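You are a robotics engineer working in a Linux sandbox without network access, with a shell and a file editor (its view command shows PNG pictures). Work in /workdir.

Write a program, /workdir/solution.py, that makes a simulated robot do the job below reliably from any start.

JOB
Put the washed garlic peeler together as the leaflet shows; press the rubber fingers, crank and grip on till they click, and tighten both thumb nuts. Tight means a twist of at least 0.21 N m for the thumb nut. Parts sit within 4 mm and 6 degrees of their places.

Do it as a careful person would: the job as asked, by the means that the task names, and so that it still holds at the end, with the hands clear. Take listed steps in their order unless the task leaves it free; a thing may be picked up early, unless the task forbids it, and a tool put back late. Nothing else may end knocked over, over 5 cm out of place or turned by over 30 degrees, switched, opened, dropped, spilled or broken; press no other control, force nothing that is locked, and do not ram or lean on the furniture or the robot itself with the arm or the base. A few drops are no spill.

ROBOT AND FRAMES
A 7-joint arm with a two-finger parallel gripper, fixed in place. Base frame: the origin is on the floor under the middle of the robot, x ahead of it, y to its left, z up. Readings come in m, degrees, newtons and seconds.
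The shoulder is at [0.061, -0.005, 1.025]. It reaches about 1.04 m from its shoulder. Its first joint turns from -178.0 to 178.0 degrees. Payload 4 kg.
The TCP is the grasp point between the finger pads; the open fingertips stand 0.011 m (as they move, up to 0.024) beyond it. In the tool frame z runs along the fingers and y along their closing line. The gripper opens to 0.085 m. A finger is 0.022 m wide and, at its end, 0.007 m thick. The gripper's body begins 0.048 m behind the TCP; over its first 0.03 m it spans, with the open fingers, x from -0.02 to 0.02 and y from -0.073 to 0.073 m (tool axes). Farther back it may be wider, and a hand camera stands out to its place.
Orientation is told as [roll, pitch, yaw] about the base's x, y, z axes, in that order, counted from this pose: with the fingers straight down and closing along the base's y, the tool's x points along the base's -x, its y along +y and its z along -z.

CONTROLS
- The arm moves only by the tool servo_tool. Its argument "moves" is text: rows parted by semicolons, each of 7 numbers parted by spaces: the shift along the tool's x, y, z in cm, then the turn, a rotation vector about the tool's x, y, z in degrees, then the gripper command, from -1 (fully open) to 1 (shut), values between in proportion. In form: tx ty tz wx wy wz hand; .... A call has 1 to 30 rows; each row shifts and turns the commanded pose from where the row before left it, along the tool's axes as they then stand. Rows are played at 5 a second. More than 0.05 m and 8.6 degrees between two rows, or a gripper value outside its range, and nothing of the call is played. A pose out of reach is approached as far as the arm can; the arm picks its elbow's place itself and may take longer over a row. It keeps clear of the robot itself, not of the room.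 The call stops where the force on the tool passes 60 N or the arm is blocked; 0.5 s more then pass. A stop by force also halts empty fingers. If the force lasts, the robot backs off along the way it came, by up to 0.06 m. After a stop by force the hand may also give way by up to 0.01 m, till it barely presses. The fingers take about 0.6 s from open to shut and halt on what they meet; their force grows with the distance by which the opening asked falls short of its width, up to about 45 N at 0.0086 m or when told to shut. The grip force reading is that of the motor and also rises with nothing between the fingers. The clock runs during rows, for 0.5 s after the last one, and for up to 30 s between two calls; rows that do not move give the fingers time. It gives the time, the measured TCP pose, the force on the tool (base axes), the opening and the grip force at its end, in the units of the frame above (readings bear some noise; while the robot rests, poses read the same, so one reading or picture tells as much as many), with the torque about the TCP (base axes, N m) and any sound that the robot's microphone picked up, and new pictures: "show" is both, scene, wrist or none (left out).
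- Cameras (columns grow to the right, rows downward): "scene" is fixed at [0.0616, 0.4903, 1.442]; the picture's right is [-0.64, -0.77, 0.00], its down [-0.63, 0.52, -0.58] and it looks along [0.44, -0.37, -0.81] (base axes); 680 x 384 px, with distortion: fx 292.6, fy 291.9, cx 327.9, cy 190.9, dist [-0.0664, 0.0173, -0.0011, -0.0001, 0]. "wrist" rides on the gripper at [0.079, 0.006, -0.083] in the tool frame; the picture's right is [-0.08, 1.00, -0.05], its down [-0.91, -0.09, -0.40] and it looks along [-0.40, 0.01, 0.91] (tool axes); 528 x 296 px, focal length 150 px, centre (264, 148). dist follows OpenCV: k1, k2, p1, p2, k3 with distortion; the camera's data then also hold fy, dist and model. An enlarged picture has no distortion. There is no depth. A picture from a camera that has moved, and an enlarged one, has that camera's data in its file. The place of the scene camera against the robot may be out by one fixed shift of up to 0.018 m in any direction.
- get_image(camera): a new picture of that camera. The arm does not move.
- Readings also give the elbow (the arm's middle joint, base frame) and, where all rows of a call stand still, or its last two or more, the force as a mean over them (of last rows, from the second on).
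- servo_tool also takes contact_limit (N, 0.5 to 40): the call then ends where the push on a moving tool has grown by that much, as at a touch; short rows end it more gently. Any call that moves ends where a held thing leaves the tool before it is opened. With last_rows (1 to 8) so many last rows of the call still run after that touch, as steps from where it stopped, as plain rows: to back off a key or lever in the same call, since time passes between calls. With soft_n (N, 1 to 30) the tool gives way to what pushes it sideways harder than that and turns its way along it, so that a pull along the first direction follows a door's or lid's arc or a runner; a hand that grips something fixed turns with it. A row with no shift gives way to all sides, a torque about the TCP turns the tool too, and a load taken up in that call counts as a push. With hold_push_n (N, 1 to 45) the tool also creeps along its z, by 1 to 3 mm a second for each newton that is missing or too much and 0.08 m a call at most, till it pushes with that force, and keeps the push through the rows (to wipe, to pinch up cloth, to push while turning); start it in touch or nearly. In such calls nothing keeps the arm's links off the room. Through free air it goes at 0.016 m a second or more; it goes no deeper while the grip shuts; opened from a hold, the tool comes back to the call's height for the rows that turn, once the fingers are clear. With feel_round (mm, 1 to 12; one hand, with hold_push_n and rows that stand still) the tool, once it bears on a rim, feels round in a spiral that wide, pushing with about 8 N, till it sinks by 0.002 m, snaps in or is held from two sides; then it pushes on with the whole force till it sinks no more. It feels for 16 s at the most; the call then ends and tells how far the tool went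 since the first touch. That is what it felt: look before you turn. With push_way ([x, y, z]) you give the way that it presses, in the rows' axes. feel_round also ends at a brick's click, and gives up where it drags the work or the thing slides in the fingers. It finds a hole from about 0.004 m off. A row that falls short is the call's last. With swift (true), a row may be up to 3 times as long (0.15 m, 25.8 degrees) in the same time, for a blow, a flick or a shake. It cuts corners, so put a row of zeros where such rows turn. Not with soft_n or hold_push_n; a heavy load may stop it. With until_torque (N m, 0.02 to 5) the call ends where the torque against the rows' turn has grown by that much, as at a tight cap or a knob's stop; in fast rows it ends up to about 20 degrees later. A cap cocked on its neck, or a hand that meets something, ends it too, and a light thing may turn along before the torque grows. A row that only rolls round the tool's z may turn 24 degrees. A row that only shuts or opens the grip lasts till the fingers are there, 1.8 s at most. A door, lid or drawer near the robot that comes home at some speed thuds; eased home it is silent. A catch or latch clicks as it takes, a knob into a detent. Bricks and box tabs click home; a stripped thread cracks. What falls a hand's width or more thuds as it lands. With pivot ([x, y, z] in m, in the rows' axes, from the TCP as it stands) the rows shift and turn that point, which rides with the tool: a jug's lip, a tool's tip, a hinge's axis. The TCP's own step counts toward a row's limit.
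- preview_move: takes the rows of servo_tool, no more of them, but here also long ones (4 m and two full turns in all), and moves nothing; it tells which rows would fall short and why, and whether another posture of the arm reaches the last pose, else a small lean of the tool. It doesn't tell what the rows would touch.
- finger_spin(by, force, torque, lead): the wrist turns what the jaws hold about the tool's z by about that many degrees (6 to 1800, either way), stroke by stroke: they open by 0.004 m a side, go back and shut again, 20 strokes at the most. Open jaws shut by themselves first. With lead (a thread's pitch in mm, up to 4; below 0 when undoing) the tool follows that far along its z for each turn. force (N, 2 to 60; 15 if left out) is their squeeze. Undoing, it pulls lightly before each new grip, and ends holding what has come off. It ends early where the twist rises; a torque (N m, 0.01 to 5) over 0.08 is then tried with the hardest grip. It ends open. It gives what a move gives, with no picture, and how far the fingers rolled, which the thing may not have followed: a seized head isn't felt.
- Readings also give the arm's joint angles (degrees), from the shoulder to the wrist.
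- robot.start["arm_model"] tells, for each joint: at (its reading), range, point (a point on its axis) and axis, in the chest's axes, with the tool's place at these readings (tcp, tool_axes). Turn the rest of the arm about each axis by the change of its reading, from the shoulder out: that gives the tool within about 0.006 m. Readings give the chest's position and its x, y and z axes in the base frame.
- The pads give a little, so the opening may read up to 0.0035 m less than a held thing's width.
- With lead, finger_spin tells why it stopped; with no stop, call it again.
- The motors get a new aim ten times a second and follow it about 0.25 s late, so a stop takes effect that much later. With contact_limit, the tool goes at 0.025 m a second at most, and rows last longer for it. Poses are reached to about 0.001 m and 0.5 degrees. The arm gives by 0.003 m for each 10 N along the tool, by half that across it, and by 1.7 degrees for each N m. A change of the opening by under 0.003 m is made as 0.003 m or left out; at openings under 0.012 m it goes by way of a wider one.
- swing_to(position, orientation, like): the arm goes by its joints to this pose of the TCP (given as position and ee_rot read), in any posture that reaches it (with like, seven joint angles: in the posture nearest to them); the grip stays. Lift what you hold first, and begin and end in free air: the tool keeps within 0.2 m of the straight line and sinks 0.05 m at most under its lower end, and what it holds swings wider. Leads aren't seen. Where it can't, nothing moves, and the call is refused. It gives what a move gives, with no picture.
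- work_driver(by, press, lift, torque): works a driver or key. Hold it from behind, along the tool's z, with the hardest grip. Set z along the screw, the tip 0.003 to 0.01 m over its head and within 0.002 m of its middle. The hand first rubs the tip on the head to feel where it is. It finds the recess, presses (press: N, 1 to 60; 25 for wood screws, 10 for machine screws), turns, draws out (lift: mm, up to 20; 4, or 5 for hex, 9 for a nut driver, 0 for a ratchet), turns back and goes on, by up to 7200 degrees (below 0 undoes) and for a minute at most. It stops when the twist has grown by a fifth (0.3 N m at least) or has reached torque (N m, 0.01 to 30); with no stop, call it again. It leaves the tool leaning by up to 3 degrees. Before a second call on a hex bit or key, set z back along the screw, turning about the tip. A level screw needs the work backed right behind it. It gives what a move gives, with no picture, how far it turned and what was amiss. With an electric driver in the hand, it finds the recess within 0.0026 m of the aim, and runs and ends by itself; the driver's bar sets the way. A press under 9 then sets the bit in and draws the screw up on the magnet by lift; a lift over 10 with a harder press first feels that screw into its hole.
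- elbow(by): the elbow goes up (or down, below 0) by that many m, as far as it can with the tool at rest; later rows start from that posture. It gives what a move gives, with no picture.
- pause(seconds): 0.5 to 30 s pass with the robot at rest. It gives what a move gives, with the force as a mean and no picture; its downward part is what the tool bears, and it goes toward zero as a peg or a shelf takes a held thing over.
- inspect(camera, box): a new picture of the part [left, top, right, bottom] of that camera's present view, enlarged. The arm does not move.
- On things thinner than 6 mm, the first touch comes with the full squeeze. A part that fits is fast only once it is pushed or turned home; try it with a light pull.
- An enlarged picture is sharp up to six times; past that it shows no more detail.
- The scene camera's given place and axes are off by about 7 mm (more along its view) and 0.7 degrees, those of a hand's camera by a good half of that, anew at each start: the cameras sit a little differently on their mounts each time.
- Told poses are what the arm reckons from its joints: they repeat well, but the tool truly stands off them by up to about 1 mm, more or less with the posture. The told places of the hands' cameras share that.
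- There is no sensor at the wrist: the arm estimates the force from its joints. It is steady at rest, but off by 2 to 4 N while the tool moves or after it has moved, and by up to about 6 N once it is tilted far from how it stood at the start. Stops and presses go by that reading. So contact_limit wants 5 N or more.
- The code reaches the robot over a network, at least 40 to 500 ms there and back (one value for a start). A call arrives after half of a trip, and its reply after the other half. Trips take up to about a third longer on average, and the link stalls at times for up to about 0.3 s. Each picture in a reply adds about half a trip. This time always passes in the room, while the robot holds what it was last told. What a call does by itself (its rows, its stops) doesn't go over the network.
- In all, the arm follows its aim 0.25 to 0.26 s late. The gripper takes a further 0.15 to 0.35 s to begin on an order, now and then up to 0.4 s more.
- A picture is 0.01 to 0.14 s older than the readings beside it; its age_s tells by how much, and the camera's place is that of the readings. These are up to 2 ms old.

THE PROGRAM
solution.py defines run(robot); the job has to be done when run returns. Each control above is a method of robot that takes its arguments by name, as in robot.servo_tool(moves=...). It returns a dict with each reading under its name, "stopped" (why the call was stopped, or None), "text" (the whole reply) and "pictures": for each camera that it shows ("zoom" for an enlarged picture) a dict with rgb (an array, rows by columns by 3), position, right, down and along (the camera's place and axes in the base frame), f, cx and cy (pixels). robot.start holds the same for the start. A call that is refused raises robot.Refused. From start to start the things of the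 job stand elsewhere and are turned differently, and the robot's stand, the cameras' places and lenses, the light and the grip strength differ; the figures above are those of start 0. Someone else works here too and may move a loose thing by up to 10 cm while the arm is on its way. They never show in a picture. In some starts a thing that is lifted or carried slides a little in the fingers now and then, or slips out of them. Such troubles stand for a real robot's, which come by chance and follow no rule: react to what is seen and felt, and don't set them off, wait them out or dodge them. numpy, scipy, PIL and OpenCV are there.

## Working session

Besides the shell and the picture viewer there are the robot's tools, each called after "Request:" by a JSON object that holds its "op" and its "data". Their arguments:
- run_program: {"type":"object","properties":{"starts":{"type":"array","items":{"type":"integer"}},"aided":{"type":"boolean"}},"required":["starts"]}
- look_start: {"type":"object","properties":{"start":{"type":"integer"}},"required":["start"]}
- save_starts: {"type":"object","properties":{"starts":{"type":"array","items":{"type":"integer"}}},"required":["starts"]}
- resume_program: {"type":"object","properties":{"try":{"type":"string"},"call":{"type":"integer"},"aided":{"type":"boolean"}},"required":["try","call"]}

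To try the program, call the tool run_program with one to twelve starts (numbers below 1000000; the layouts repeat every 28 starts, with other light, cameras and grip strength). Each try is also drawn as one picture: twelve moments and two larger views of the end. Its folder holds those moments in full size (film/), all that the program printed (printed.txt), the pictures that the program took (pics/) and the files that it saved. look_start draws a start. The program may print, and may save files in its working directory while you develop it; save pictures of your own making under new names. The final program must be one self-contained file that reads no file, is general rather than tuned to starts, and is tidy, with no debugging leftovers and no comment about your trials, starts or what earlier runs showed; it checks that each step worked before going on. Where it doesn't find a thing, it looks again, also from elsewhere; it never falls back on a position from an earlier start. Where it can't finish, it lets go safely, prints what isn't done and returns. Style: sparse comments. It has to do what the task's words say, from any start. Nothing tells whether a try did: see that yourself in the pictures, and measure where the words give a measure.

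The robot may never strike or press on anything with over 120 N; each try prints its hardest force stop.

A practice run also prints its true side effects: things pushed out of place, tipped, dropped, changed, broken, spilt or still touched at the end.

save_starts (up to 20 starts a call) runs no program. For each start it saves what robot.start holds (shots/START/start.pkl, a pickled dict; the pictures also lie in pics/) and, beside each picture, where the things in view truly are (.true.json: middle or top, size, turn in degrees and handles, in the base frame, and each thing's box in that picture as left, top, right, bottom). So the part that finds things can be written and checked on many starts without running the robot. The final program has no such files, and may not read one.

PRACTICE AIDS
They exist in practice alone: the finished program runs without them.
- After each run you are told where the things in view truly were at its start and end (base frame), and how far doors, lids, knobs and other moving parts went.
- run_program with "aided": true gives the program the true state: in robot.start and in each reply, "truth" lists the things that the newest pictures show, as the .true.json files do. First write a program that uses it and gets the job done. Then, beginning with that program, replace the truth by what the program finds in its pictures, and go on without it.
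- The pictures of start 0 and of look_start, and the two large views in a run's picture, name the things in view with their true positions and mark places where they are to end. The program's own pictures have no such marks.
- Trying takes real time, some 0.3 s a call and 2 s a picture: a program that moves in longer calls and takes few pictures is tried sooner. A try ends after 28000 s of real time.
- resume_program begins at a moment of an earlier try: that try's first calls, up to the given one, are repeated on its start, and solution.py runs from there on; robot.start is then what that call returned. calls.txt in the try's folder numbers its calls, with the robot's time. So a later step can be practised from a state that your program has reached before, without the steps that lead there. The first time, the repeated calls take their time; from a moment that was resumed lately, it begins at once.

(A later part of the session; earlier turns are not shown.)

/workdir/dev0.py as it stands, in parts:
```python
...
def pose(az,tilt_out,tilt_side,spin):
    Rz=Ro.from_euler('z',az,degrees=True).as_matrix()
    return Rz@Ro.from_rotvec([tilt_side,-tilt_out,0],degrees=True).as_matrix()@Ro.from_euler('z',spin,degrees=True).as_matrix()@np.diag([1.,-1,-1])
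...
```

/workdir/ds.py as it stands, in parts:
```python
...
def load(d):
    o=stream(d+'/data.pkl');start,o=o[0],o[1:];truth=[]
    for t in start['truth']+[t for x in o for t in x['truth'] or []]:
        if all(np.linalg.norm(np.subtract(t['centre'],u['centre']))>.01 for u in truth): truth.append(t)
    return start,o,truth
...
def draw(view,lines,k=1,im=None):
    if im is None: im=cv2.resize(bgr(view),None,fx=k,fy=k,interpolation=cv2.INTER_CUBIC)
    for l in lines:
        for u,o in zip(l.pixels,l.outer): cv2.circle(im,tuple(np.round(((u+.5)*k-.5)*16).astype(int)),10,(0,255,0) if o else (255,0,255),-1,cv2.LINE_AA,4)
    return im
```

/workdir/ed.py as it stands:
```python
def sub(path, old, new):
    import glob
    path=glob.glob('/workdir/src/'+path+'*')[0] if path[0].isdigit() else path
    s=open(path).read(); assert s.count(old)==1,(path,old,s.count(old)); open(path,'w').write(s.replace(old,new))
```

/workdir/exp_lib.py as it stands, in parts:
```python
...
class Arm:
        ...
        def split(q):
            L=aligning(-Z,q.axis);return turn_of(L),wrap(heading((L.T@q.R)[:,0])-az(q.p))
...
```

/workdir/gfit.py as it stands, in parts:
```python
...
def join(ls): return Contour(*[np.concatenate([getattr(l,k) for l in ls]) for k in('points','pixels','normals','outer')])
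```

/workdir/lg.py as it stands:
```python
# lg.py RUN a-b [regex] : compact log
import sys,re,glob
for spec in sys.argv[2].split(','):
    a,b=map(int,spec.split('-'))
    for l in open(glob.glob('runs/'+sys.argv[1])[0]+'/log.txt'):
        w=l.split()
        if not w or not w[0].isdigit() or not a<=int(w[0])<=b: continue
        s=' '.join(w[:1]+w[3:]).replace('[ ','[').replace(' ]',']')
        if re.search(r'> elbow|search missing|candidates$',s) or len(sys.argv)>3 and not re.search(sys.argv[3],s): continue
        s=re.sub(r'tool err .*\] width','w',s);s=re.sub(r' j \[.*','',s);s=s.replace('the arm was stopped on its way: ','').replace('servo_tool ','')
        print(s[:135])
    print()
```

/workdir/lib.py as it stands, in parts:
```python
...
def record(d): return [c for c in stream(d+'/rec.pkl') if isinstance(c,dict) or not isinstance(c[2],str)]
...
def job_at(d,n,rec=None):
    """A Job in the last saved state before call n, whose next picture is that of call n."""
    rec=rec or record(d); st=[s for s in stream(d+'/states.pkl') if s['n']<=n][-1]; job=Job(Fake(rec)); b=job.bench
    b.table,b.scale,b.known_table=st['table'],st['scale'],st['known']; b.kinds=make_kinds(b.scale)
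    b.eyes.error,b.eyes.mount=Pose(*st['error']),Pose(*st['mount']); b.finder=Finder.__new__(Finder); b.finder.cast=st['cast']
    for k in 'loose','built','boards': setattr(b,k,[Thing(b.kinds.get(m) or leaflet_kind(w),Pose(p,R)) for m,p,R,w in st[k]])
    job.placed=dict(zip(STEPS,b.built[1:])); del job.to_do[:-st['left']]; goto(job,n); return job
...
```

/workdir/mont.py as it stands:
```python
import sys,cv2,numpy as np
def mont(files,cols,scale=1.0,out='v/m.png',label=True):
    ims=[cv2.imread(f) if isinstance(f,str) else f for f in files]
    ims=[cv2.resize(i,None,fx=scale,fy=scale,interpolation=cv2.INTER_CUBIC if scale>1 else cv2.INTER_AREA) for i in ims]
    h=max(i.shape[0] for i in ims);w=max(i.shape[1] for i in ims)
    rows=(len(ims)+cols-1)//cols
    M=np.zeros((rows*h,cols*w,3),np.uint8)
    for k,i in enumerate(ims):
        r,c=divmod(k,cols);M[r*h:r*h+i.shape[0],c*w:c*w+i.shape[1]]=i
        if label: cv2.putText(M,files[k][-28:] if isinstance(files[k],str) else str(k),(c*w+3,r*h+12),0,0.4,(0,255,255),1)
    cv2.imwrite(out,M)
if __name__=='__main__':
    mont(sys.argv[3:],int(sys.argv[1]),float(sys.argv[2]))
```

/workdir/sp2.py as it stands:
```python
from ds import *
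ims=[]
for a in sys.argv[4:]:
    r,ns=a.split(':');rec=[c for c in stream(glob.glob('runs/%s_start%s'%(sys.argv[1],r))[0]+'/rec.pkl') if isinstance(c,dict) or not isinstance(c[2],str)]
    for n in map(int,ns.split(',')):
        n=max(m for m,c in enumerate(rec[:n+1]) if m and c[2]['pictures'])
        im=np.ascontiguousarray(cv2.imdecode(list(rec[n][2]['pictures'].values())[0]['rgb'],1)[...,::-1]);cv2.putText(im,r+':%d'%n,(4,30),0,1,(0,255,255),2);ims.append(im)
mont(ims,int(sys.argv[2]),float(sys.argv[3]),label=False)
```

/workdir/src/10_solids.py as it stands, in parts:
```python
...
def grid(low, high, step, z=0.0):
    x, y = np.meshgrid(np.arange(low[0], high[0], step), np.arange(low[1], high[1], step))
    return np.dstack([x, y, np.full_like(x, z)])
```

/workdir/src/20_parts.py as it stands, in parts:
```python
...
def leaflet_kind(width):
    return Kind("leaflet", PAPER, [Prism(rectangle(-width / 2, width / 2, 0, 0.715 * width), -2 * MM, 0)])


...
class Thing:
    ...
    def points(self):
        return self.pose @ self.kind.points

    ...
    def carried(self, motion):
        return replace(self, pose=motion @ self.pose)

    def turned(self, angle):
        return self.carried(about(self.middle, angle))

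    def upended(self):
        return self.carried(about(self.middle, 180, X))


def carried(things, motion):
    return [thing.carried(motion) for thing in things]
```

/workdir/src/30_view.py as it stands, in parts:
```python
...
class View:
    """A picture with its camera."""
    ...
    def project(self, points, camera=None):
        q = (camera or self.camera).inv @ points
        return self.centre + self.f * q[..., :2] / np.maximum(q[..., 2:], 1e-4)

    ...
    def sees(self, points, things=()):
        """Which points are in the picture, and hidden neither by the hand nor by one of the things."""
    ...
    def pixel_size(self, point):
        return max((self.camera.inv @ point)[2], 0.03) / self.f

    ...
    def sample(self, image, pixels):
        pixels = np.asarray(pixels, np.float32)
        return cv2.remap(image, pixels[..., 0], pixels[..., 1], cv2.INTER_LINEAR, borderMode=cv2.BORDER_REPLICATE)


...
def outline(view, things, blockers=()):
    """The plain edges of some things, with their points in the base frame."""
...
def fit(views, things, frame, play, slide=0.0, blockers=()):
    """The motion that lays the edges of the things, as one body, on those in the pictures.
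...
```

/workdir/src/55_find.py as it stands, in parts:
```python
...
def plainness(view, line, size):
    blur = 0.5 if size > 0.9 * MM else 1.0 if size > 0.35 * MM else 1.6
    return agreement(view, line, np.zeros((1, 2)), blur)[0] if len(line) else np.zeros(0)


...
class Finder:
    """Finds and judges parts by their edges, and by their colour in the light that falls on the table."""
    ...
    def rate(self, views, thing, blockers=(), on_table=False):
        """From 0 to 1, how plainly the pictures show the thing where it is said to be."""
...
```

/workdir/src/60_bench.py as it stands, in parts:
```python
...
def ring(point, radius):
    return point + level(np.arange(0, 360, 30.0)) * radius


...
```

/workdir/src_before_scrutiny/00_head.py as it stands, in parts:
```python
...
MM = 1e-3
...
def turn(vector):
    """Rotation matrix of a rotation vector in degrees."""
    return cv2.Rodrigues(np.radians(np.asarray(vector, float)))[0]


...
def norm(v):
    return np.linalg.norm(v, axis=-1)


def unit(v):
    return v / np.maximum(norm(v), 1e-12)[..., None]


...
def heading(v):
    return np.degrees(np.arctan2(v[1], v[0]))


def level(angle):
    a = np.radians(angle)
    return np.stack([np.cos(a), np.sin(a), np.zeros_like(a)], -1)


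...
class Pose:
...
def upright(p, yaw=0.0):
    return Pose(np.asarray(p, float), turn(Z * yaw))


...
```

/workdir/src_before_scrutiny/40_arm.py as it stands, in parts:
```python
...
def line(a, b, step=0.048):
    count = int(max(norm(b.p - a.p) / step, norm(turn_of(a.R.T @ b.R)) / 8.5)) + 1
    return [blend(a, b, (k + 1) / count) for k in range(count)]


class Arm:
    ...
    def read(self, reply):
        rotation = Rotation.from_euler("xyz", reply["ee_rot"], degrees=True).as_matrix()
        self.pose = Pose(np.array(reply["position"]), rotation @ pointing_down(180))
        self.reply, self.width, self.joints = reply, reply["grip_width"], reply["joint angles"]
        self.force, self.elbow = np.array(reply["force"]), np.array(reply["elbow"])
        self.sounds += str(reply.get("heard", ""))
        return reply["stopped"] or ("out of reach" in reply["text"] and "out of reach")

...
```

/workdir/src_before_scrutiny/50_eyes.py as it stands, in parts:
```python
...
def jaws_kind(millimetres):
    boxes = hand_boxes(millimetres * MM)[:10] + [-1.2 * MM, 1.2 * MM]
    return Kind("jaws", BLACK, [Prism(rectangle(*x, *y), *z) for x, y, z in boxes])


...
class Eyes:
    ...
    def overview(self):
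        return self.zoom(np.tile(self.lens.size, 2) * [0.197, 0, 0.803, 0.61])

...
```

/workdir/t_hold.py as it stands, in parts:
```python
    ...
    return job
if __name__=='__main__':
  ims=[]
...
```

View /workdir/v/m.png

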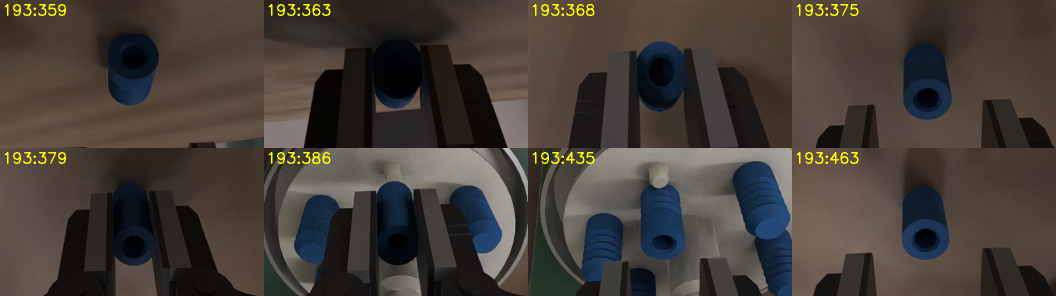

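```bash
cd /workdir && export OMP_NUM_THREADS=1 && cat ds.py && cat t_flip.py | head -30; for r in 190 196 199 194 200; do echo == $r; python lg.py 029_start$r 0-2000 'TROUBLE|scrutin|candidates|examine grip|set_down grip'; done
```

```text
import pickle,glob,sys,time,json,os
import numpy as np,cv2
from mont import mont
np.set_printoptions(precision=2,suppress=True,linewidth=200)
RUNS=[d for d in sorted(glob.glob('runs/010_*')+glob.glob('runs/013_*')) if not d.endswith('105')]
def stream(path):
    out=[]
    with open(path,'rb') as f:
        while True:
            try: out.append(pickle.load(f))
            except (EOFError,pickle.UnpicklingError): return out
def load(d):
    o=stream(d+'/data.pkl');start,o=o[0],o[1:];truth=[]
    for t in start['truth']+[t for x in o for t in x['truth'] or []]:
        if all(np.linalg.norm(np.subtract(t['centre'],u['centre']))>.01 for u in truth): truth.append(t)
    return start,o,truth
def bgr(p): return np.ascontiguousarray(np.uint8(p['rgb'] if isinstance(p,dict) else p.rgb)[...,::-1])
def draw(view,lines,k=1,im=None):
    if im is None: im=cv2.resize(bgr(view),None,fx=k,fy=k,interpolation=cv2.INTER_CUBIC)
    for l in lines:
        for u,o in zip(l.pixels,l.outer): cv2.circle(im,tuple(np.round(((u+.5)*k-.5)*16).astype(int)),10,(0,255,0) if o else (255,0,255),-1,cv2.LINE_AA,4)
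    return im
from lib import *
import re,collections
R=collections.defaultdict(list)
for d in sorted(glob.glob('runs/016_*')):
    rec=record(d); st=stream(d+'/states.pkl')[0]; kinds=make_kinds(st['scale']); F=Finder.__new__(Finder); F.cast=st['cast']; mount=Pose(*st['mount'])
    for l in open(d+'/log.txt'):
        m=re.match(r' *(\d+) .* examine (\w+)\[(.*)\] tilt0 ',l)
        if not m or m[2] not in('finger','bush','stopper','nut','grip'): continue
        n=int(m[1]); p=rec[n][2]['pictures']['zoom']; v=View(dict(p,rgb=cv2.imdecode(p['rgb'],1)),Pose(*st['error'])); v.tool=v.told@mount.inv; v.width=rec[n-1][2]['grip_width']; v.hand=[Thing(jaws_kind(round(v.width/MM)),v.tool)]
        k=kinds[m[2]]; xy=np.array(m[3].split(),float)[:2]*MM
        s=[F.settle([v],Thing(k,upright([*xy,st['table']])@k.resting(turn(Y*t))),(),8*MM,False).score for t in(0,180)]
        R[k.name].append(s)
for k,s in R.items():
    s=np.array(s); print(k,len(s),'up',np.percentile(s[:,0],[0,50]),'flip',np.percentile(s[:,1],[50,100]),'margin',np.sort(s[:,0]-s[:,1])[:5])
== 190
354 scrutinise True finger[272 514 747] tilt90 s0.93
691 TROUBLE the grip isn't where it was seen
696 candidates grip[790 197 753] tilt90 s0.75, grip[536 -147 753] tilt90 s0.53, grip[795 194 757] tilt180 s0.46
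696 candidates grip[499 344 769] tilt90 s0.37, grip[495 349 773] tilt180 s0.30, grip[508 326 769] tilt90 s0.22
696 candidates grip[506 322 793] tilt90 s0.60, grip[508 338 793] tilt90 s0.21
696 candidates grip[535 339 850] tilt180 s0.24, grip[536 337 846] tilt90 s0.24, grip[526 349 846] tilt90 s0.24
702 scrutinise True grip[790 197 752] tilt77 s0.91
707 examine grip[791 196 751] tilt77 s0.95
719 set_down grip[603 138 753] tilt90 s0.00 att [-18. 1. 0. -94.]
725 scrutinise True grip[603 139 752] tilt90 s0.95
729 examine grip[603 139 752] tilt90 s0.94
742 set_down grip[588 138 757] tilt0 s0.00 att [25. 16. 0. -57.]
744 examine grip[588 138 756] tilt0 s0.95

== 196
113 scrutinise True finger[369 444 744] tilt90 s0.94
123 TROUBLE stopped in row 21: the held thing left the tool; the commanded pose is now the measured one
128 candidates finger[392 465 744] tilt90 s0.90, finger[172 440 744] tilt90 s0.87, finger[177 562 744] tilt90 s0.86
128 candidates finger[588 183 750] tilt90 s0.21
128 candidates finger[597 324 758] tilt90 s0.34, finger[401 366 764] tilt180 s0.33, finger[407 361 757] tilt90 s0.33
128 candidates finger[478 280 760] tilt90 s0.25, finger[475 280 767] tilt180 s0.25, finger[473 280 767] tilt0 s0.21
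134 scrutinise True finger[392 466 743] tilt90 s0.91
203 scrutinise True finger[368 444 743] tilt90 s0.93
398 scrutinise True finger[488 145 743] tilt90 s0.93
423 TROUBLE stopped in row 11: the held thing left the tool; the commanded pose is now the measured one
428 candidates finger[491 209 751] tilt0 s0.96, finger[491 209 751] tilt180 s0.93, finger[517 238 744] tilt90 s0.64
428 candidates finger[513 243 765] tilt180 s0.25, finger[495 263 758] tilt90 s0.25, finger[513 243 758] tilt90 s0.24
428 candidates finger[472 348 792] tilt0 s0.96, finger[483 313 792] tilt0 s0.95, finger[533 367 792] tilt0 s0.95
434 scrutinise True finger[491 209 751] tilt0 s0.98
491 TROUBLE stopped in row 4: the held thing left the tool; the commanded pose is now the measured one
496 candidates lid[636 109 748] tilt0 s0.95, lid[530 323 748] tilt0 s0.40
496 candidates lid[488 357 761] tilt0 s0.21, lid[528 314 762] tilt0 s0.21
496 candidates lid[517 331 788] tilt0 s0.25
502 scrutinise True lid[636 110 748] tilt0 s0.95
778 TROUBLE the grip isn't where it was seen
783 candidates grip[876 94 749] tilt90 s0.46, grip[877 88 753] tilt180 s0.39, grip[868 87 753] tilt0 s0.28
783 candidates grip[614 298 767] tilt0 s0.50, grip[613 317 763] tilt90 s0.37, grip[616 296 763] tilt90 s0.31
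789 scrutinise False grip[613 295 765] tilt75 s0.10
795 scrutinise False grip[605 318 748] tilt90 s0.16
799 candidates grip[562 628 749] tilt90 s0.29, grip[457 311 749] tilt90 s0.25, grip[481 284 749] tilt90 s0.25
799 candidates grip[457 409 767] tilt0 s0.31, grip[458 410 767] tilt180 s0.30
799 candidates grip[466 304 766] tilt90 s0.20
799 candidates grip[474 299 794] tilt180 s0.30, grip[470 303 790] tilt90 s0.22, grip[460 317 790] tilt90 s0.21
799 candidates grip[509 340 849] tilt180 s0.70, grip[508 336 849] tilt0 s0.48, grip[454 401 849] tilt180 s0.27
805 scrutinise False grip[474 300 791] tilt33 s0.14
811 scrutinise False grip[560 641 747] tilt80 s0.18
823 candidates grip[875 94 749] tilt90 s0.59, grip[854 -271 749] tilt90 s0.39, grip[869 87 753] tilt0 s0.38
823 candidates grip[505 293 765] tilt90 s0.20
823 candidates grip[538 363 849] tilt0 s0.31, grip[453 396 849] tilt180 s0.30, grip[562 278 849] tilt180 s0.21
830 scrutinise False grip[867 -272 747] tilt91 s0.15
836 scrutinise False grip[894 -449 764] tilt108 s0.18
848 candidates grip[876 95 749] tilt90 s0.55, grip[866 95 753] tilt0 s0.36, grip[878 87 753] tilt180 s0.28
848 candidates grip[533 367 845] tilt90 s0.34, grip[454 401 849] tilt180 s0.25, grip[537 363 849] tilt0 s0.24
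854 scrutinise True grip[877 93 749] tilt90 s0.91
859 examine grip[877 94 749] tilt90 s0.77
872 set_down grip[607 70 753] tilt0 s0.00 att [-25. 15. 0. 59.]
874 examine grip[607 71 753] tilt0 s0.92

== 199
649 TROUBLE the grip isn't where it was seen
654 candidates grip[921 200 745] tilt90 s0.87, grip[918 197 750] tilt180 s0.41, grip[908 198 750] tilt0 s0.29
654 candidates grip[615 354 759] tilt90 s0.32, grip[619 356 763] tilt0 s0.29, grip[618 358 763] tilt180 s0.28
654 candidates grip[597 427 837] tilt90 s0.33, grip[600 432 842] tilt180 s0.27, grip[601 426 842] tilt0 s0.26
661 scrutinise True grip[922 200 745] tilt90 s0.86
666 examine grip[922 200 745] tilt90 s0.82
678 set_down grip[604 124 750] tilt0 s0.00 att [34. 15. 0. -66.]
680 examine grip[605 123 749] tilt0 s0.93

== 194
334 scrutinise True finger[332 492 745] tilt90 s0.93
400 TROUBLE the lid isn't where it was seen
405 candidates lid[486 61 750] tilt0 s0.94
405 candidates lid[551 326 764] tilt0 s0.20
405 candidates lid[581 361 767] tilt0 s0.28
411 scrutinise True lid[487 61 750] tilt0 s0.94
693 examine grip[462 199 750] tilt90 s0.90
706 set_down grip[452 191 755] tilt0 s0.00 att [55. -24. 0. 66.]
710 examine grip[453 191 754] tilt0 s0.84

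== 200
114 scrutinise True finger[606 -211 741] tilt90 s0.94
202 TROUBLE the finger isn't where it was seen
207 candidates finger[362 69 741] tilt90 s0.91, finger[291 -51 741] tilt90 s0.82, finger[462 -141 741] tilt90 s0.55
207 candidates finger[454 -135 755] tilt90 s0.37, finger[446 -63 762] tilt0 s0.28, finger[442 -35 755] tilt90 s0.27
207 candidates finger[571 -66 782] tilt90 s0.43, finger[550 -44 789] tilt0 s0.32, finger[547 -37 782] tilt90 s0.31
213 scrutinise True finger[363 69 740] tilt90 s0.94
282 scrutinise True finger[426 132 740] tilt90 s0.93
708 examine grip[522 -243 746] tilt90 s0.78
721 set_down grip[516 -242 751] tilt0 s0.00 att [26. 14. 0. -61.]
723 examine grip[517 -243 750] tilt0 s0.86
```

```bash
cd /workdir && export OMP_NUM_THREADS=1 && for r in 190 196 199; do grep -o "grip\[[^,]*," runs/029_start$r/log.txt | head -1; done; python lg.py 029_start190 683-692;python lg.py 029_start196 770-779;python lg.py 029_start199 640-650; python lg.py 029_start194 392-401;python lg.py 029_start200 194-203; python lg.py 029_start193 50-57; python sp2.py 029 4 0.5 190:691,707 196:778,859 199:649,666 194:400 200:202 193:56
```

```text
grip[738 141 753] tilt90 s0.87,
grip[875  95 749] tilt90 s0.55,
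grip[918 206 745] tilt90 s0.50,
684 > {} z896.7 F [-2.1, -2.2, 19.3] w20.4 heard: snap
685 press way [-1.4 -1.2 -12.] now [0.8 0.2 -1.3] [0.2 -0.1 0.] F [-0.1 0.5 1.3]
687 mount crank cpu 50 ======
689 grasp cost 8.9 att [13. -8. 0. 60.] w25 r0.69
691 TROUBLE the grip isn't where it was seen

771 > {} z897.7 F [-1.7, -0.4, 17.0] w21.2 heard: snap
772 press way [-1.1 -0.2 -9.] now [0.4 -0.3 -1.1] [-0.1 -0.1 -0.] F [-1. 1.2 4.6]
774 mount crank cpu 104 ======
776 grasp cost 11.9 att [-2. -30. 0. -3.] w34 r0.81
778 TROUBLE the grip isn't where it was seen

640 > {} z889.6 F [-1.9, -0.9, 18.3] w20.3 heard: snap
641 press way [-2.2 -0.9 -12.] now [0.7 -0.1 -1.6] [0.4 -0.3 -0.] F [-1.6 0.2 2.8]
643 mount crank cpu 44 ======
646 grasp cost 3.7 att [-5. -38. 0. -7.] w24 r0.86
649 TROUBLE the grip isn't where it was seen

393 lower err [1. -0.3 1.7] [0.2 0.1 0.1] F [-1.4 -0.1 2.]
396 glance True [0.7 0. -0.] [-0. -0. 0.] score 0.80
396 mount drum cpu 42 ======
398 grasp cost 0.5 att [-0. 0. 0. 87.] w35 r0.35
400 TROUBLE the lid isn't where it was seen

194 > {} z805.4 F [-0.7, -1.4, 18.1] w14.8 heard: snap
195 press way [-2.5 -0.3 -12.] now [1.5 -1.3 -1.3] [0.4 -0.3 -0.1] F [-0.4 -0.8 -0.5]
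197 mount finger cpu 24 ======
199 grasp cost 9.7 att [-29. 7. 0. 76.] w15 r0.28
202 TROUBLE the finger isn't where it was seen

51 glance True [0.3 0.4 -0.] [-0. -0. 0.] score 0.85
51 mount pan cpu 11 ======
53 grasp cost 0.4 att [0. -0. 0. -8.] w21 r0.45
56 TROUBLE the collar isn't where it was seen
```

View /workdir/v/m.png

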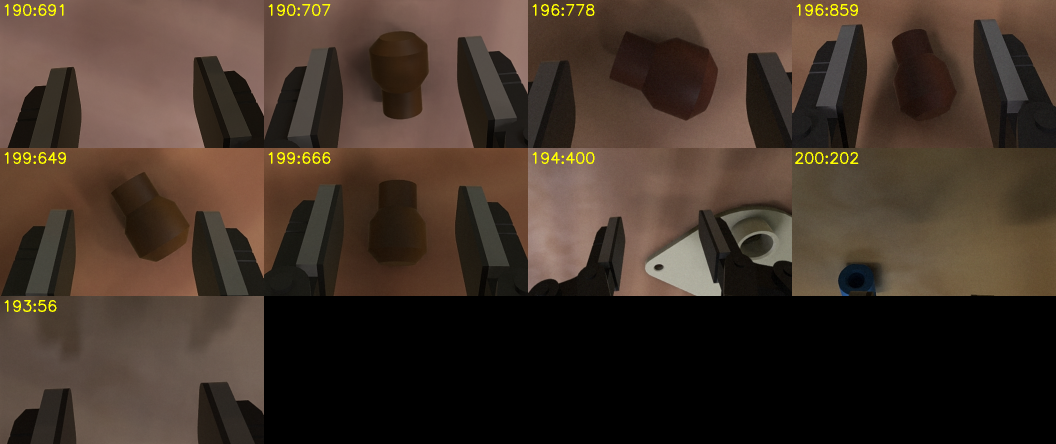

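```bash
cd /workdir && export OMP_NUM_THREADS=1
cat > mk_end.py <<'E'
# collects the close looks at two-ended parts with both fitted hypotheses -> ends.pkl
from lib import *
import re
out=[]
for d in sorted(glob.glob('runs/02[6-9]_*')):
    rec=record(d)
    for l in open(d+'/log.txt'):
        m=re.match(r' *(\d+) .* examine (\w+)\[(.*?)\] tilt(\d+) ',l)
        if not m or m[2] not in('finger','bush','stopper','nut','grip') or int(m[4])%90: continue
        n,tilt=int(m[1]),int(m[4])
        if rec[n][0]!='inspect': continue
        job=job_at(d,n,rec);b=job.bench;v=b.eyes.overview();k=b.kinds[m[2]];mid=np.array(m[3].split(),float)*MM
        mk=lambda R:Thing(k,Pose(mid-R@k.middle,R))
        others=[t for t in b.others() if norm(t.middle-mid)>.012 and norm(t.middle-mid)<.2]
        def fitted(s,slide):
            r=s.carried(fit([v],[s],upright(s.middle,heading(s.pose.axis)),[10,10,.6,0,.5*s.lying,15*s.lying],slide,others));return replace(r,score=b.finder.rate([v],r,others))
        t=max((mk(turn(Z*y)@turn(X*tilt)) for y in (range(0,360,6) if tilt==90 else [0])),key=lambda t:b.finder.rate([v],t,others))
        t=fitted(t,3*MM);u=fitted(t.turned(180) if tilt==90 else t.upended(),4*MM)
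        pk=lambda t:(t.kind.name,t.pose.p,t.pose.R,t.kind.points[:,0].max()*2)
        out.append(dict(d=d,n=n,tilt=tilt,pic=rec[n][2]['pictures']['zoom'],a=pk(t),b=pk(u),others=list(map(pk,others)),scale=b.scale,cast=b.finder.cast,err=(b.eyes.error.p,b.eyes.error.R),tool=(v.tool.p,v.tool.R),width=v.width,s=(t.score,u.score)))
    print(d,len(out),flush=True)
pickle.dump(out,open('ends.pkl','wb'))
E
time python mk_end.py | tail -2
```

```text
runs/029_start199 766
runs/029_start200 788
real	2m34.130s
user	2m28.218s
sys	0m1.798s
```

```bash
cd /workdir && export OMP_NUM_THREADS=1 && cat > t_end.py <<'E'
from lib import *
import collections
E=pickle.load(open('ends.pkl','rb'));mk=cache(make_kinds)
def un(e):
    K=mk(e['scale']);f=lambda t:Thing(K.get(t[0]) or leaflet_kind(t[3]),Pose(t[1],t[2]))
    v=View(dict(e['pic'],rgb=cv2.imdecode(e['pic']['rgb'],1)),Pose(*e['err']));v.tool=Pose(*e['tool']);v.width=e['width'];v.hand=[Thing(jaws_kind(round(v.width/MM)),v.tool)]
    return v,f(e['a']),f(e['b']),list(map(f,e['others']))
def crop(e,t=None,h=160,text=''):
    v,a,b,o=un(e);im=draw(v,[outline(v,[t],o)[::2]] if t else []);u=v.project(a.middle);r=max(30,int(1.1*norm(v.project(a.points)-u).max())+10)
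    im=cv2.warpAffine(im,np.float32([[h/2/r,0,h/2-u[0]*h/2/r],[0,h/2/r,h/2-u[1]*h/2/r]]),(h,h));im=np.uint8(255*(im/255)**.6);cv2.putText(im,'%s:%d'%(e['d'][-3:],e['n']),(2,12),0,.4,(0,255,255),1);cv2.putText(im,text,(2,h-4),0,.4,(0,255,255),1);return im
def ev(v,t,o,th=.5):
    l=outline(v,[t],o);p=plainness(v,l,v.pixel_size(t.middle));return (p-th).sum(),len(l)
if __name__=='__main__':
    R=collections.defaultdict(list)
    for e in E:
        v,a,b,o=un(e);(x,n),(y,m)=ev(v,a,o),ev(v,b,o);e['m']=e['s'][0]-e['s'][1],(x-y)/max(n,m,1);R[a.kind.name,e['tilt']].append(e)
    for k,es in sorted(R.items()):
        m=np.array([e['m'] for e in es]);print(k,len(m),'mean',np.sort(m[:,0])[:6],'sum',np.sort(m[:,1])[:6],'medians',np.median(m,0))
    es=sorted(E,key=lambda e:min(e['m']))[:48]
    mont([crop(e,un(e)[1],text='%d %.2f %.2f'%(e['tilt'],*e['m'])) for e in es],8,1,label=False)
E
time python t_end.py
```

```text
('bush', 0) 56 mean [0.26 0.26 0.27 0.27 0.29 0.29] sum [0.21 0.23 0.3  0.3  0.31 0.33] medians [0.38 0.36]
('bush', 90) 9 mean [0.33 0.53 0.57 0.57 0.58 0.63] sum [0.25 0.55 0.56 0.57 0.58 0.62] medians [0.58 0.58]
('bush', 180) 6 mean [-0.09 -0.    0.    0.01  0.02  0.1 ] sum [-0.14 -0.09  0.1   0.14  0.14  0.15] medians [0.01 0.12]
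('finger', 0) 200 mean [0.02 0.02 0.02 0.03 0.04 0.05] sum [-0.15 -0.15 -0.15 -0.13 -0.12 -0.07] medians [0.09 0.02]
('finger', 90) 286 mean [-0.17  0.    0.02  0.02  0.03  0.03] sum [-0.14 -0.14 -0.11 -0.02 -0.02 -0.01] medians [0.24 0.23]
('finger', 180) 4 mean [-0.05 -0.01 -0.01  0.01] sum [0.08 0.1  0.12 0.13] medians [-0.01  0.11]
('grip', 0) 27 mean [0.12 0.29 0.43 0.45 0.46 0.47] sum [0.28 0.3  0.31 0.32 0.32 0.32] medians [0.51 0.35]
('grip', 90) 37 mean [0.2  0.27 0.36 0.39 0.4  0.41] sum [0.26 0.26 0.32 0.34 0.34 0.35] medians [0.49 0.42]
('grip', 180) 1 mean [0.39] sum [0.36] medians [0.39 0.36]
('nut', 0) 87 mean [0.01 0.01 0.01 0.02 0.02 0.02] sum [-0.15 -0.15 -0.15 -0.13 -0.13 -0.13] medians [0.19 0.24]
('nut', 90) 5 mean [0.27 0.29 0.29 0.3  0.34] sum [0.26 0.27 0.27 0.28 0.3 ] medians [0.29 0.27]
('nut', 180) 12 mean [-0.04 -0.04 -0.03 -0.01 -0.01 -0.01] sum [0.03 0.07 0.07 0.08 0.08 0.09] medians [-0.01  0.09]
('stopper', 0) 50 mean [0.04 0.13 0.17 0.18 0.19 0.19] sum [-0.02  0.04  0.04  0.05  0.05  0.06] medians [0.27 0.17]
('stopper', 90) 5 mean [0.17 0.28 0.32 0.56 0.6 ] sum [0.   0.24 0.25 0.46 0.53] medians [0.32 0.25]
('stopper', 180) 3 mean [0.31 0.45 0.51] sum [0.38 0.42 0.44] medians [0.45 0.42]
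real	0m17.408s
user	0m15.000s
sys	0m2.320s
```

View /workdir/v/m.png

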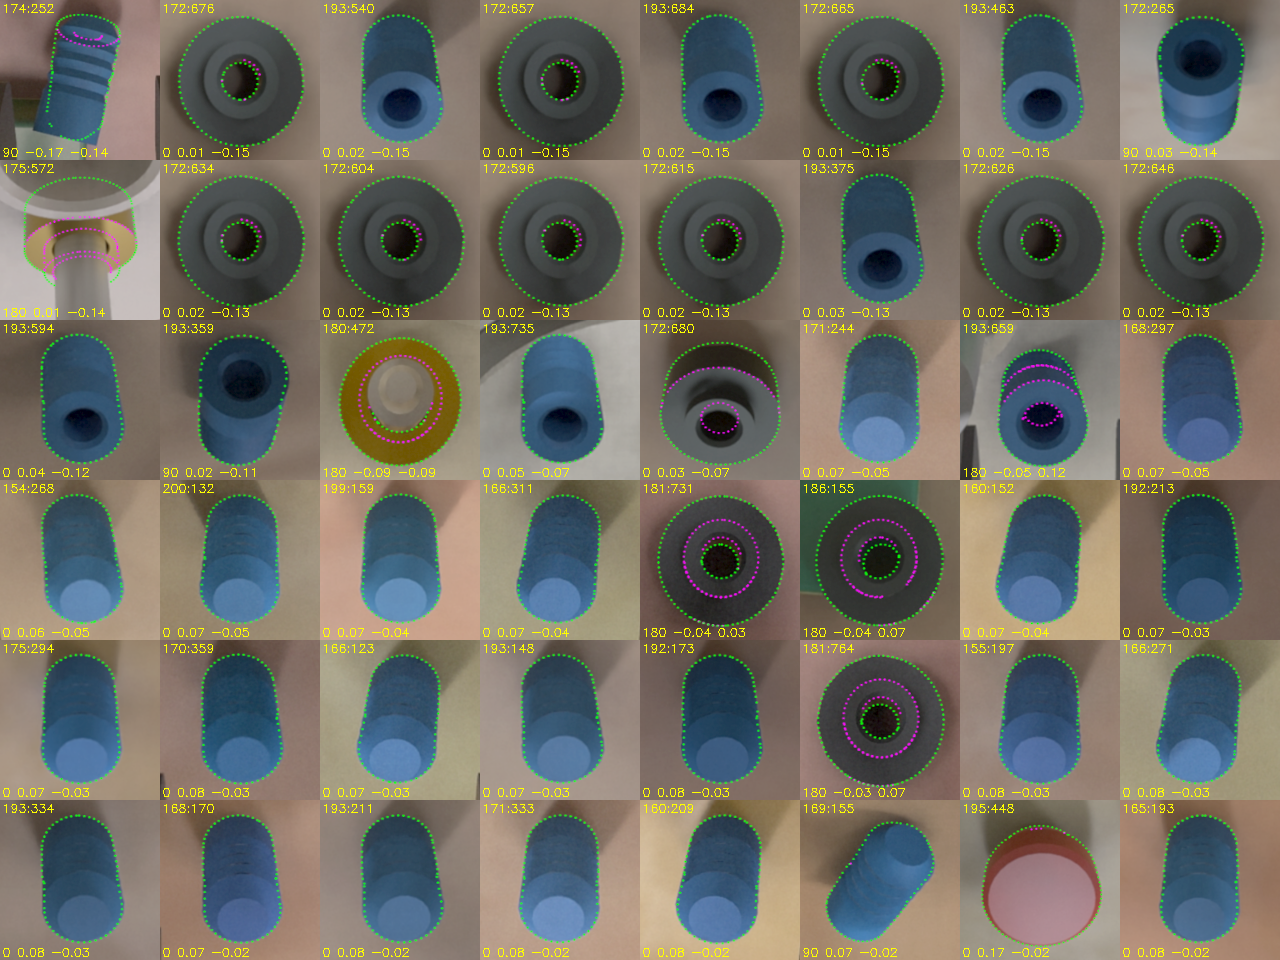

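```bash
cd /workdir && export OMP_NUM_THREADS=1 && cat > t_end2.py <<'E'
from t_end import *
import matplotlib; matplotlib.use('Agg')
import matplotlib.pyplot as P
def ratio(v,t,o):
    facing=unit(v.camera.p-t.middle)@t.pose.axis;end=Z*t.kind.height*(facing>0)
    pts=[t.pose@ring(end,r*MM) for r in(1.5,6)]
    i,u=(np.median(v.sample(v.rgb,v.project(p)[None]).sum(-1)) for p in pts)
    return facing,(i+6)/(u+6),v.sees(np.concatenate(pts),o).mean(),u
wrong={('193',n) for n in(540,684,463,375,594,359,735)}|{('172',265)}
R=[];N=[]
for e in E:
    v,a,b,o=un(e)
    if a.kind.name=='finger':
        if (e['d'][-3:],e['n']) in wrong: a,b=b,a
        R.append((*ratio(v,a,o),*ratio(v,b,o),int(e['d'][-3:]),e['n']))
    elif e['tilt']!=90:
        if e['d'][-3:]=='172' and a.kind.name=='nut' and e['n']>590: a,b=b,a;e['s']=e['s'][::-1]
        N.append((a.kind.name,round(a.pose.tilt),e['s'][0]-e['s'][1],*[(ev(v,a,o,th)[0]-ev(v,b,o,th)[0])/max(ev(v,a,o)[1],ev(v,b,o)[1]) for th in(.3,.4,.5)]))
R=np.array(R);f,ax=P.subplots(1,2,figsize=(12,5))
ax[0].scatter(R[:,0],R[:,1],c=R[:,2],s=9);ax[0].set_title('true');ax[1].scatter(R[:,4],R[:,5],c=R[:,6],s=9);ax[1].set_title('flipped');[a.grid() for a in ax];[a.set_ylim(0,2) for a in ax];P.savefig('v/m.png',dpi=80)
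for k in sorted({n[:2] for n in N}):
    m=np.array([n[2:] for n in N if n[:2]==k]);print(k,len(m),*np.sort(m,0)[:3].T)
E
python t_end2.py
```

```text
Traceback (most recent call last):
  File "/workdir/t_end2.py", line 2, in <module>
    import matplotlib; matplotlib.use('Agg')
    ^^^^^^^^^^^^^^^^^
ModuleNotFoundError: No module named 'matplotlib'
```

View /workdir/v/m.png

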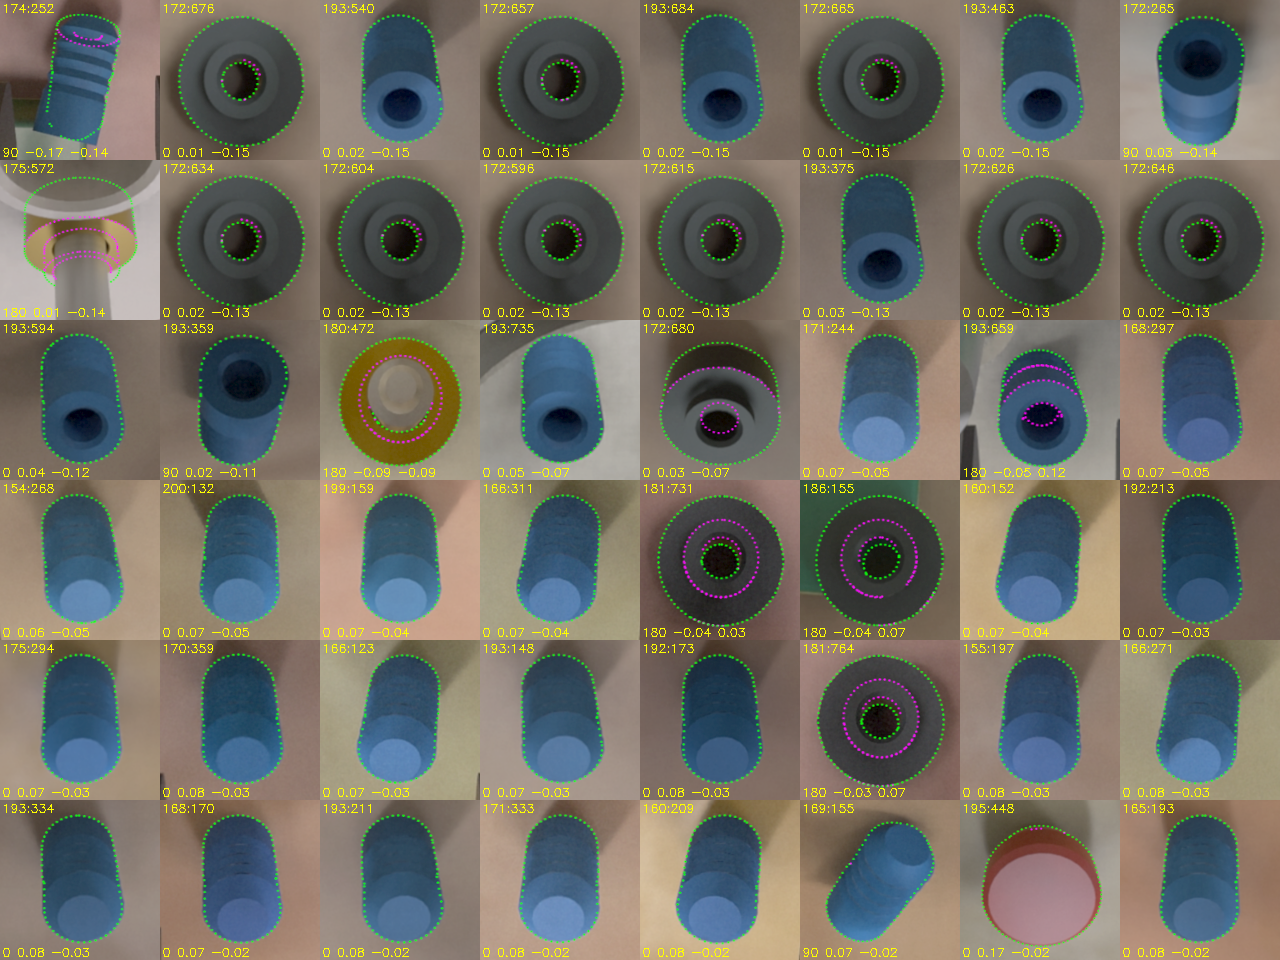

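```bash
cd /workdir && export OMP_NUM_THREADS=1 && python - <<'E'
s=open('t_end2.py').read().split('\n')
s=[l for l in s if 'matplotlib' not in l and not l.startswith('ax[0]')]
s=[l if not l.startswith('R=np.array(R)') else '''R=np.array(R)
for c,name in(0,'true'),(4,'flipped'):
    for lo,hi in pairwise([-1,-.7,-.5,-.35,-.2,0,.2,.35,.5,.7,1]):
        m=R[(R[:,c]>=lo)&(R[:,c]<hi)&(R[:,c+2]>.9)]
        if len(m): print(name,lo,hi,len(m),np.percentile(m[:,c+1],[0,2,10,50,90,98,100]),m[m[:,c+1].argmin(),8:],m[m[:,c+1].argmax(),8:])''' for l in s]
open('t_end2.py','w').write('\n'.join(s))
E
python t_end2.py
```

```text
true -1 -0.7 18 [0.12 0.14 0.17 0.35 0.47 0.51 0.53] [193. 659.] [193. 515.]
true -0.7 -0.5 17 [0.44 0.44 0.47 0.56 0.71 1.25 1.49] [189. 307.] [174. 252.]
true -0.5 -0.35 7 [0.58 0.59 0.6  0.64 0.82 1.02 1.07] [173. 422.] [160. 178.]
true -0.35 -0.2 9 [0.8  0.8  0.81 0.94 1.09 1.2  1.23] [196.  95.] [192.  95.]
true -0.2 0 9 [0.73 0.76 0.88 1.   1.06 1.18 1.21] [172. 269.] [167. 189.]
true 0 0.2 78 [0.65 0.71 0.76 0.93 1.03 1.05 1.12] [165. 303.] [155. 224.]
true 0.2 0.35 84 [0.54 0.58 0.62 0.74 0.92 1.1  1.18] [193. 133.] [175. 379.]
true 0.35 0.5 6 [0.63 0.63 0.65 0.72 0.84 0.86 0.87] [195. 144.] [178. 368.]
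true 0.5 0.7 18 [0.66 0.66 0.67 0.76 0.87 0.94 0.97] [195. 184.] [175. 244.]
true 0.7 1 244 [0.62 0.66 0.77 0.95 1.15 1.26 1.31] [170. 171.] [160. 253.]
flipped -1 -0.7 243 [0.7  0.74 0.83 1.09 1.35 1.5  1.56] [162. 259.] [166. 271.]
flipped -0.7 -0.5 18 [0.89 0.94 1.1  1.22 1.54 1.56 1.57] [190. 336.] [174. 258.]
flipped -0.5 -0.35 13 [0.98 0.98 1.   1.02 1.12 1.13 1.14] [173. 438.] [168. 324.]
flipped -0.35 -0.2 82 [0.66 0.68 0.76 0.93 1.08 1.26 1.31] [193. 133.] [155. 323.]
flipped -0.2 0 74 [0.85 0.88 0.9  0.99 1.1  1.23 1.32] [181. 352.] [194. 268.]
flipped 0 0.2 9 [0.78 0.79 0.79 0.94 1.01 1.07 1.09] [172. 269.] [166. 337.]
flipped 0.2 0.35 8 [0.88 0.88 0.88 0.92 1.03 1.16 1.19] [196.  95.] [154. 249.]
flipped 0.35 0.5 13 [0.66 0.66 0.68 0.87 0.94 0.95 0.95] [165. 104.] [175. 186.]
flipped 0.5 0.7 12 [0.64 0.66 0.74 0.89 1.   1.06 1.08] [178. 184.] [187. 191.]
flipped 0.7 1 17 [0.22 0.25 0.34 0.63 0.97 1.14 1.21] [193. 659.] [170. 196.]
('bush', 0) 56 [0.26 0.26 0.27] [0.15 0.16 0.22] [0.18 0.19 0.26] [0.21 0.23 0.3 ]
('bush', 180) 6 [-0.09 -0.    0.  ] [-0.05  0.    0.17] [-0.09 -0.04  0.14] [-0.14 -0.09  0.1 ]
('grip', 0) 27 [0.12 0.29 0.43] [0.22 0.22 0.26] [0.25 0.27 0.28] [0.28 0.3  0.31]
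('grip', 180) 1 [0.39] [0.47] [0.41] [0.36]
('nut', 0) 84 [-0.04 -0.02 -0.01] [-0.19 -0.17 -0.17] [-0.16 -0.14 -0.13] [-0.12 -0.1  -0.1 ]
('nut', 180) 15 [-0.2  -0.04 -0.04] [-0.2   0.11  0.14] [-0.24  0.07  0.1 ] [-0.27  0.03  0.07]
('stopper', 0) 50 [0.04 0.13 0.17] [-0.12 -0.07 -0.06] [-0.07 -0.02 -0.01] [-0.02  0.04  0.04]
('stopper', 180) 3 [0.31 0.45 0.51] [0.49 0.49 0.51] [0.43 0.45 0.48] [0.38 0.42 0.44]
```

```bash
cd /workdir && export OMP_NUM_THREADS=1 && python - <<'E'
from ed import sub
sub('t_end2.py',"i,u=(np.median(v.sample(v.rgb,v.project(p)[None]).sum(-1)) for p in pts)","i,u=(np.percentile(v.sample(v.rgb,v.project(p)[None]).sum(-1),20) for p in pts)")
sub('t_end2.py',"e['n']>590:","590<e['n']<=680 and a.pose.tilt<90:")
E
python t_end2.py | grep -v "^flipped 0\|^true 0\|grip"
```

```text
true -1 -0.7 18 [0.11 0.12 0.13 0.27 0.43 0.46 0.47] [193. 659.] [170. 196.]
true -0.7 -0.5 17 [0.43 0.43 0.45 0.52 0.68 0.94 1.05] [189. 307.] [174. 252.]
true -0.5 -0.35 7 [0.5  0.51 0.54 0.59 0.74 0.88 0.91] [173. 422.] [160. 178.]
true -0.35 -0.2 9 [0.52 0.54 0.59 0.8  1.08 1.19 1.22] [192. 239.] [192.  95.]
true -0.2 0 9 [0.74 0.8  1.04 1.22 1.33 1.36 1.37] [172. 269.] [181. 411.]
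flipped -1 -0.7 243 [0.87 0.97 1.02 1.37 1.67 1.85 2.04] [155. 298.] [177. 109.]
flipped -0.7 -0.5 18 [1.01 1.01 1.03 1.39 1.56 1.65 1.69] [174. 255.] [155. 265.]
flipped -0.5 -0.35 13 [1.1  1.11 1.15 1.24 1.34 1.36 1.36] [173. 438.] [174. 318.]
flipped -0.35 -0.2 82 [0.79 0.86 0.92 1.02 1.21 1.34 1.38] [173. 254.] [181. 427.]
flipped -0.2 0 74 [0.92 0.94 0.97 1.06 1.2  1.26 1.42] [189. 262.] [194. 268.]
('bush', 0) 56 [0.26 0.26 0.27] [0.15 0.16 0.22] [0.18 0.19 0.26] [0.21 0.23 0.3 ]
('bush', 180) 6 [-0.09 -0.    0.  ] [-0.05  0.    0.17] [-0.09 -0.04  0.14] [-0.14 -0.09  0.1 ]
('nut', 0) 77 [0.1  0.1  0.12] [0.04 0.06 0.06] [0.07 0.1  0.1 ] [0.11 0.13 0.14]
('nut', 180) 22 [-0.04 -0.04 -0.03] [0.11 0.14 0.15] [0.07 0.1  0.11] [0.03 0.07 0.07]
('stopper', 0) 50 [0.04 0.13 0.17] [-0.12 -0.07 -0.06] [-0.07 -0.02 -0.01] [-0.02  0.04  0.04]
('stopper', 180) 3 [0.31 0.45 0.51] [0.49 0.49 0.51] [0.43 0.45 0.48] [0.38 0.42 0.44]
```

```bash
cd /workdir && export OMP_NUM_THREADS=1 && python - <<'E'
from ed import sub
sub('55','''def turn_on_shaft(view''','''def socket_sign(view, thing, blockers):
    """Up to 1 if a finger's socket shows as the dark spot that it should be, down to -1 if it doesn't."""
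    facing = unit(thing.middle - view.camera.p) @ thing.pose.axis
    rings = thing.pose @ np.array([ring(0 * Z, 1.5 * MM), ring(0 * Z, 6 * MM)])
    if view.pixel_size(thing.middle) > MM or view.sees(np.concatenate(rings), blockers).mean() < 0.9:
        return 0
    hole, rim = np.percentile(view.sample(view.rgb, view.project(rings)).sum(-1), 20, axis=1) + 6
    return np.clip((0.8 - hole / rim) / 0.25, -1, 1) * np.clip((facing - 0.2) / 0.4, 0, 1)


def turn_on_shaft(view''')
sub('55','''            if on_table and line.outer.any():''','''            if thing.kind.name == "finger":
                score *= 1 + 0.2 * socket_sign(view, thing, blockers)
            if on_table and line.outer.any():''')
sub('60','''def ring(point, radius):
    return point + level(np.arange(0, 360, 30.0)) * radius


''','')
sub('10','''def spread(a, b, step):''','''def ring(point, radius):
    return point + level(np.arange(0, 360, 30.0)) * radius


def spread(a, b, step):''')
E
cat > t_end3.py <<'E'
from t_end import *
wrong={('193',n) for n in(540,684,463,375,594,359,735)}|{('172',265),('174',252),('175',572),('180',472)}
N=[]
for e in E:
    v,a,b,o=un(e);F=Finder.__new__(Finder);F.cast=e['cast']
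    if (e['d'][-3:],e['n']) in wrong or e['d'][-3:]=='172' and a.kind.name=='nut' and 590<e['n']<=680 and a.pose.tilt<45: a,b=b,a
    s,t=(F.rate([v],x,o) for x in(a,b));n,m=(len(outline(v,[x],o)) for x in(a,b))
    N.append((a.kind.name,round(a.pose.tilt/90)*90,s-t,*[s-t+k*np.log(n/m) for k in(.1,.2,.3)]))
for k in sorted({n[:2] for n in N}):
    m=np.array([n[2:] for n in N if n[:2]==k]);print(k,len(m),*np.sort(m,0)[:3].T)
E
python t_end3.py
```

```text
('bush', 0) 58 [-0.01  0.09  0.26] [-0.06  0.03  0.21] [-0.12 -0.04  0.17] [-0.17 -0.1   0.12]
('bush', 90) 9 [0.33 0.53 0.57] [0.28 0.52 0.54] [0.23 0.51 0.51] [0.19 0.49 0.5 ]
('bush', 180) 4 [-0.    0.    0.02] [0.05 0.05 0.06] [0.09 0.1  0.11] [0.14 0.15 0.15]
('finger', 0) 194 [0.14 0.18 0.19] [0.07 0.12 0.13] [0.   0.06 0.07] [-0.07 -0.    0.01]
('finger', 90) 286 [0.07 0.09 0.15] [0.07 0.11 0.12] [-0.02  0.06  0.07] [-0.11 -0.01 -0.  ]
('finger', 180) 10 [0.13 0.13 0.15] [0.19 0.2  0.21] [0.26 0.26 0.27] [0.31 0.32 0.33]
('grip', 0) 27 [0.12 0.29 0.43] [0.09 0.26 0.4 ] [0.06 0.23 0.36] [0.04 0.2  0.3 ]
('grip', 90) 37 [0.2  0.27 0.36] [0.17 0.27 0.32] [0.14 0.27 0.27] [0.12 0.22 0.27]
('grip', 180) 1 [0.39] [0.46] [0.54] [0.62]
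('nut', 0) 77 [0.1  0.1  0.12] [0.05 0.06 0.07] [0.01 0.02 0.03] [-0.04 -0.02 -0.02]
('nut', 90) 5 [0.27 0.29 0.29] [0.24 0.25 0.26] [0.21 0.22 0.23] [0.18 0.19 0.2 ]
('nut', 180) 22 [-0.04 -0.04 -0.03] [0.01 0.01 0.02] [0.06 0.06 0.07] [0.1  0.11 0.12]
('stopper', 0) 50 [0.04 0.13 0.17] [-0.02  0.06  0.1 ] [-0.08 -0.01  0.02] [-0.14 -0.07 -0.06]
('stopper', 90) 5 [0.17 0.28 0.32] [0.09 0.26 0.29] [0.02 0.19 0.31] [-0.06  0.13  0.33]
('stopper', 180) 3 [0.31 0.45 0.51] [0.39 0.5  0.55] [0.47 0.54 0.59] [0.55 0.58 0.64]
```

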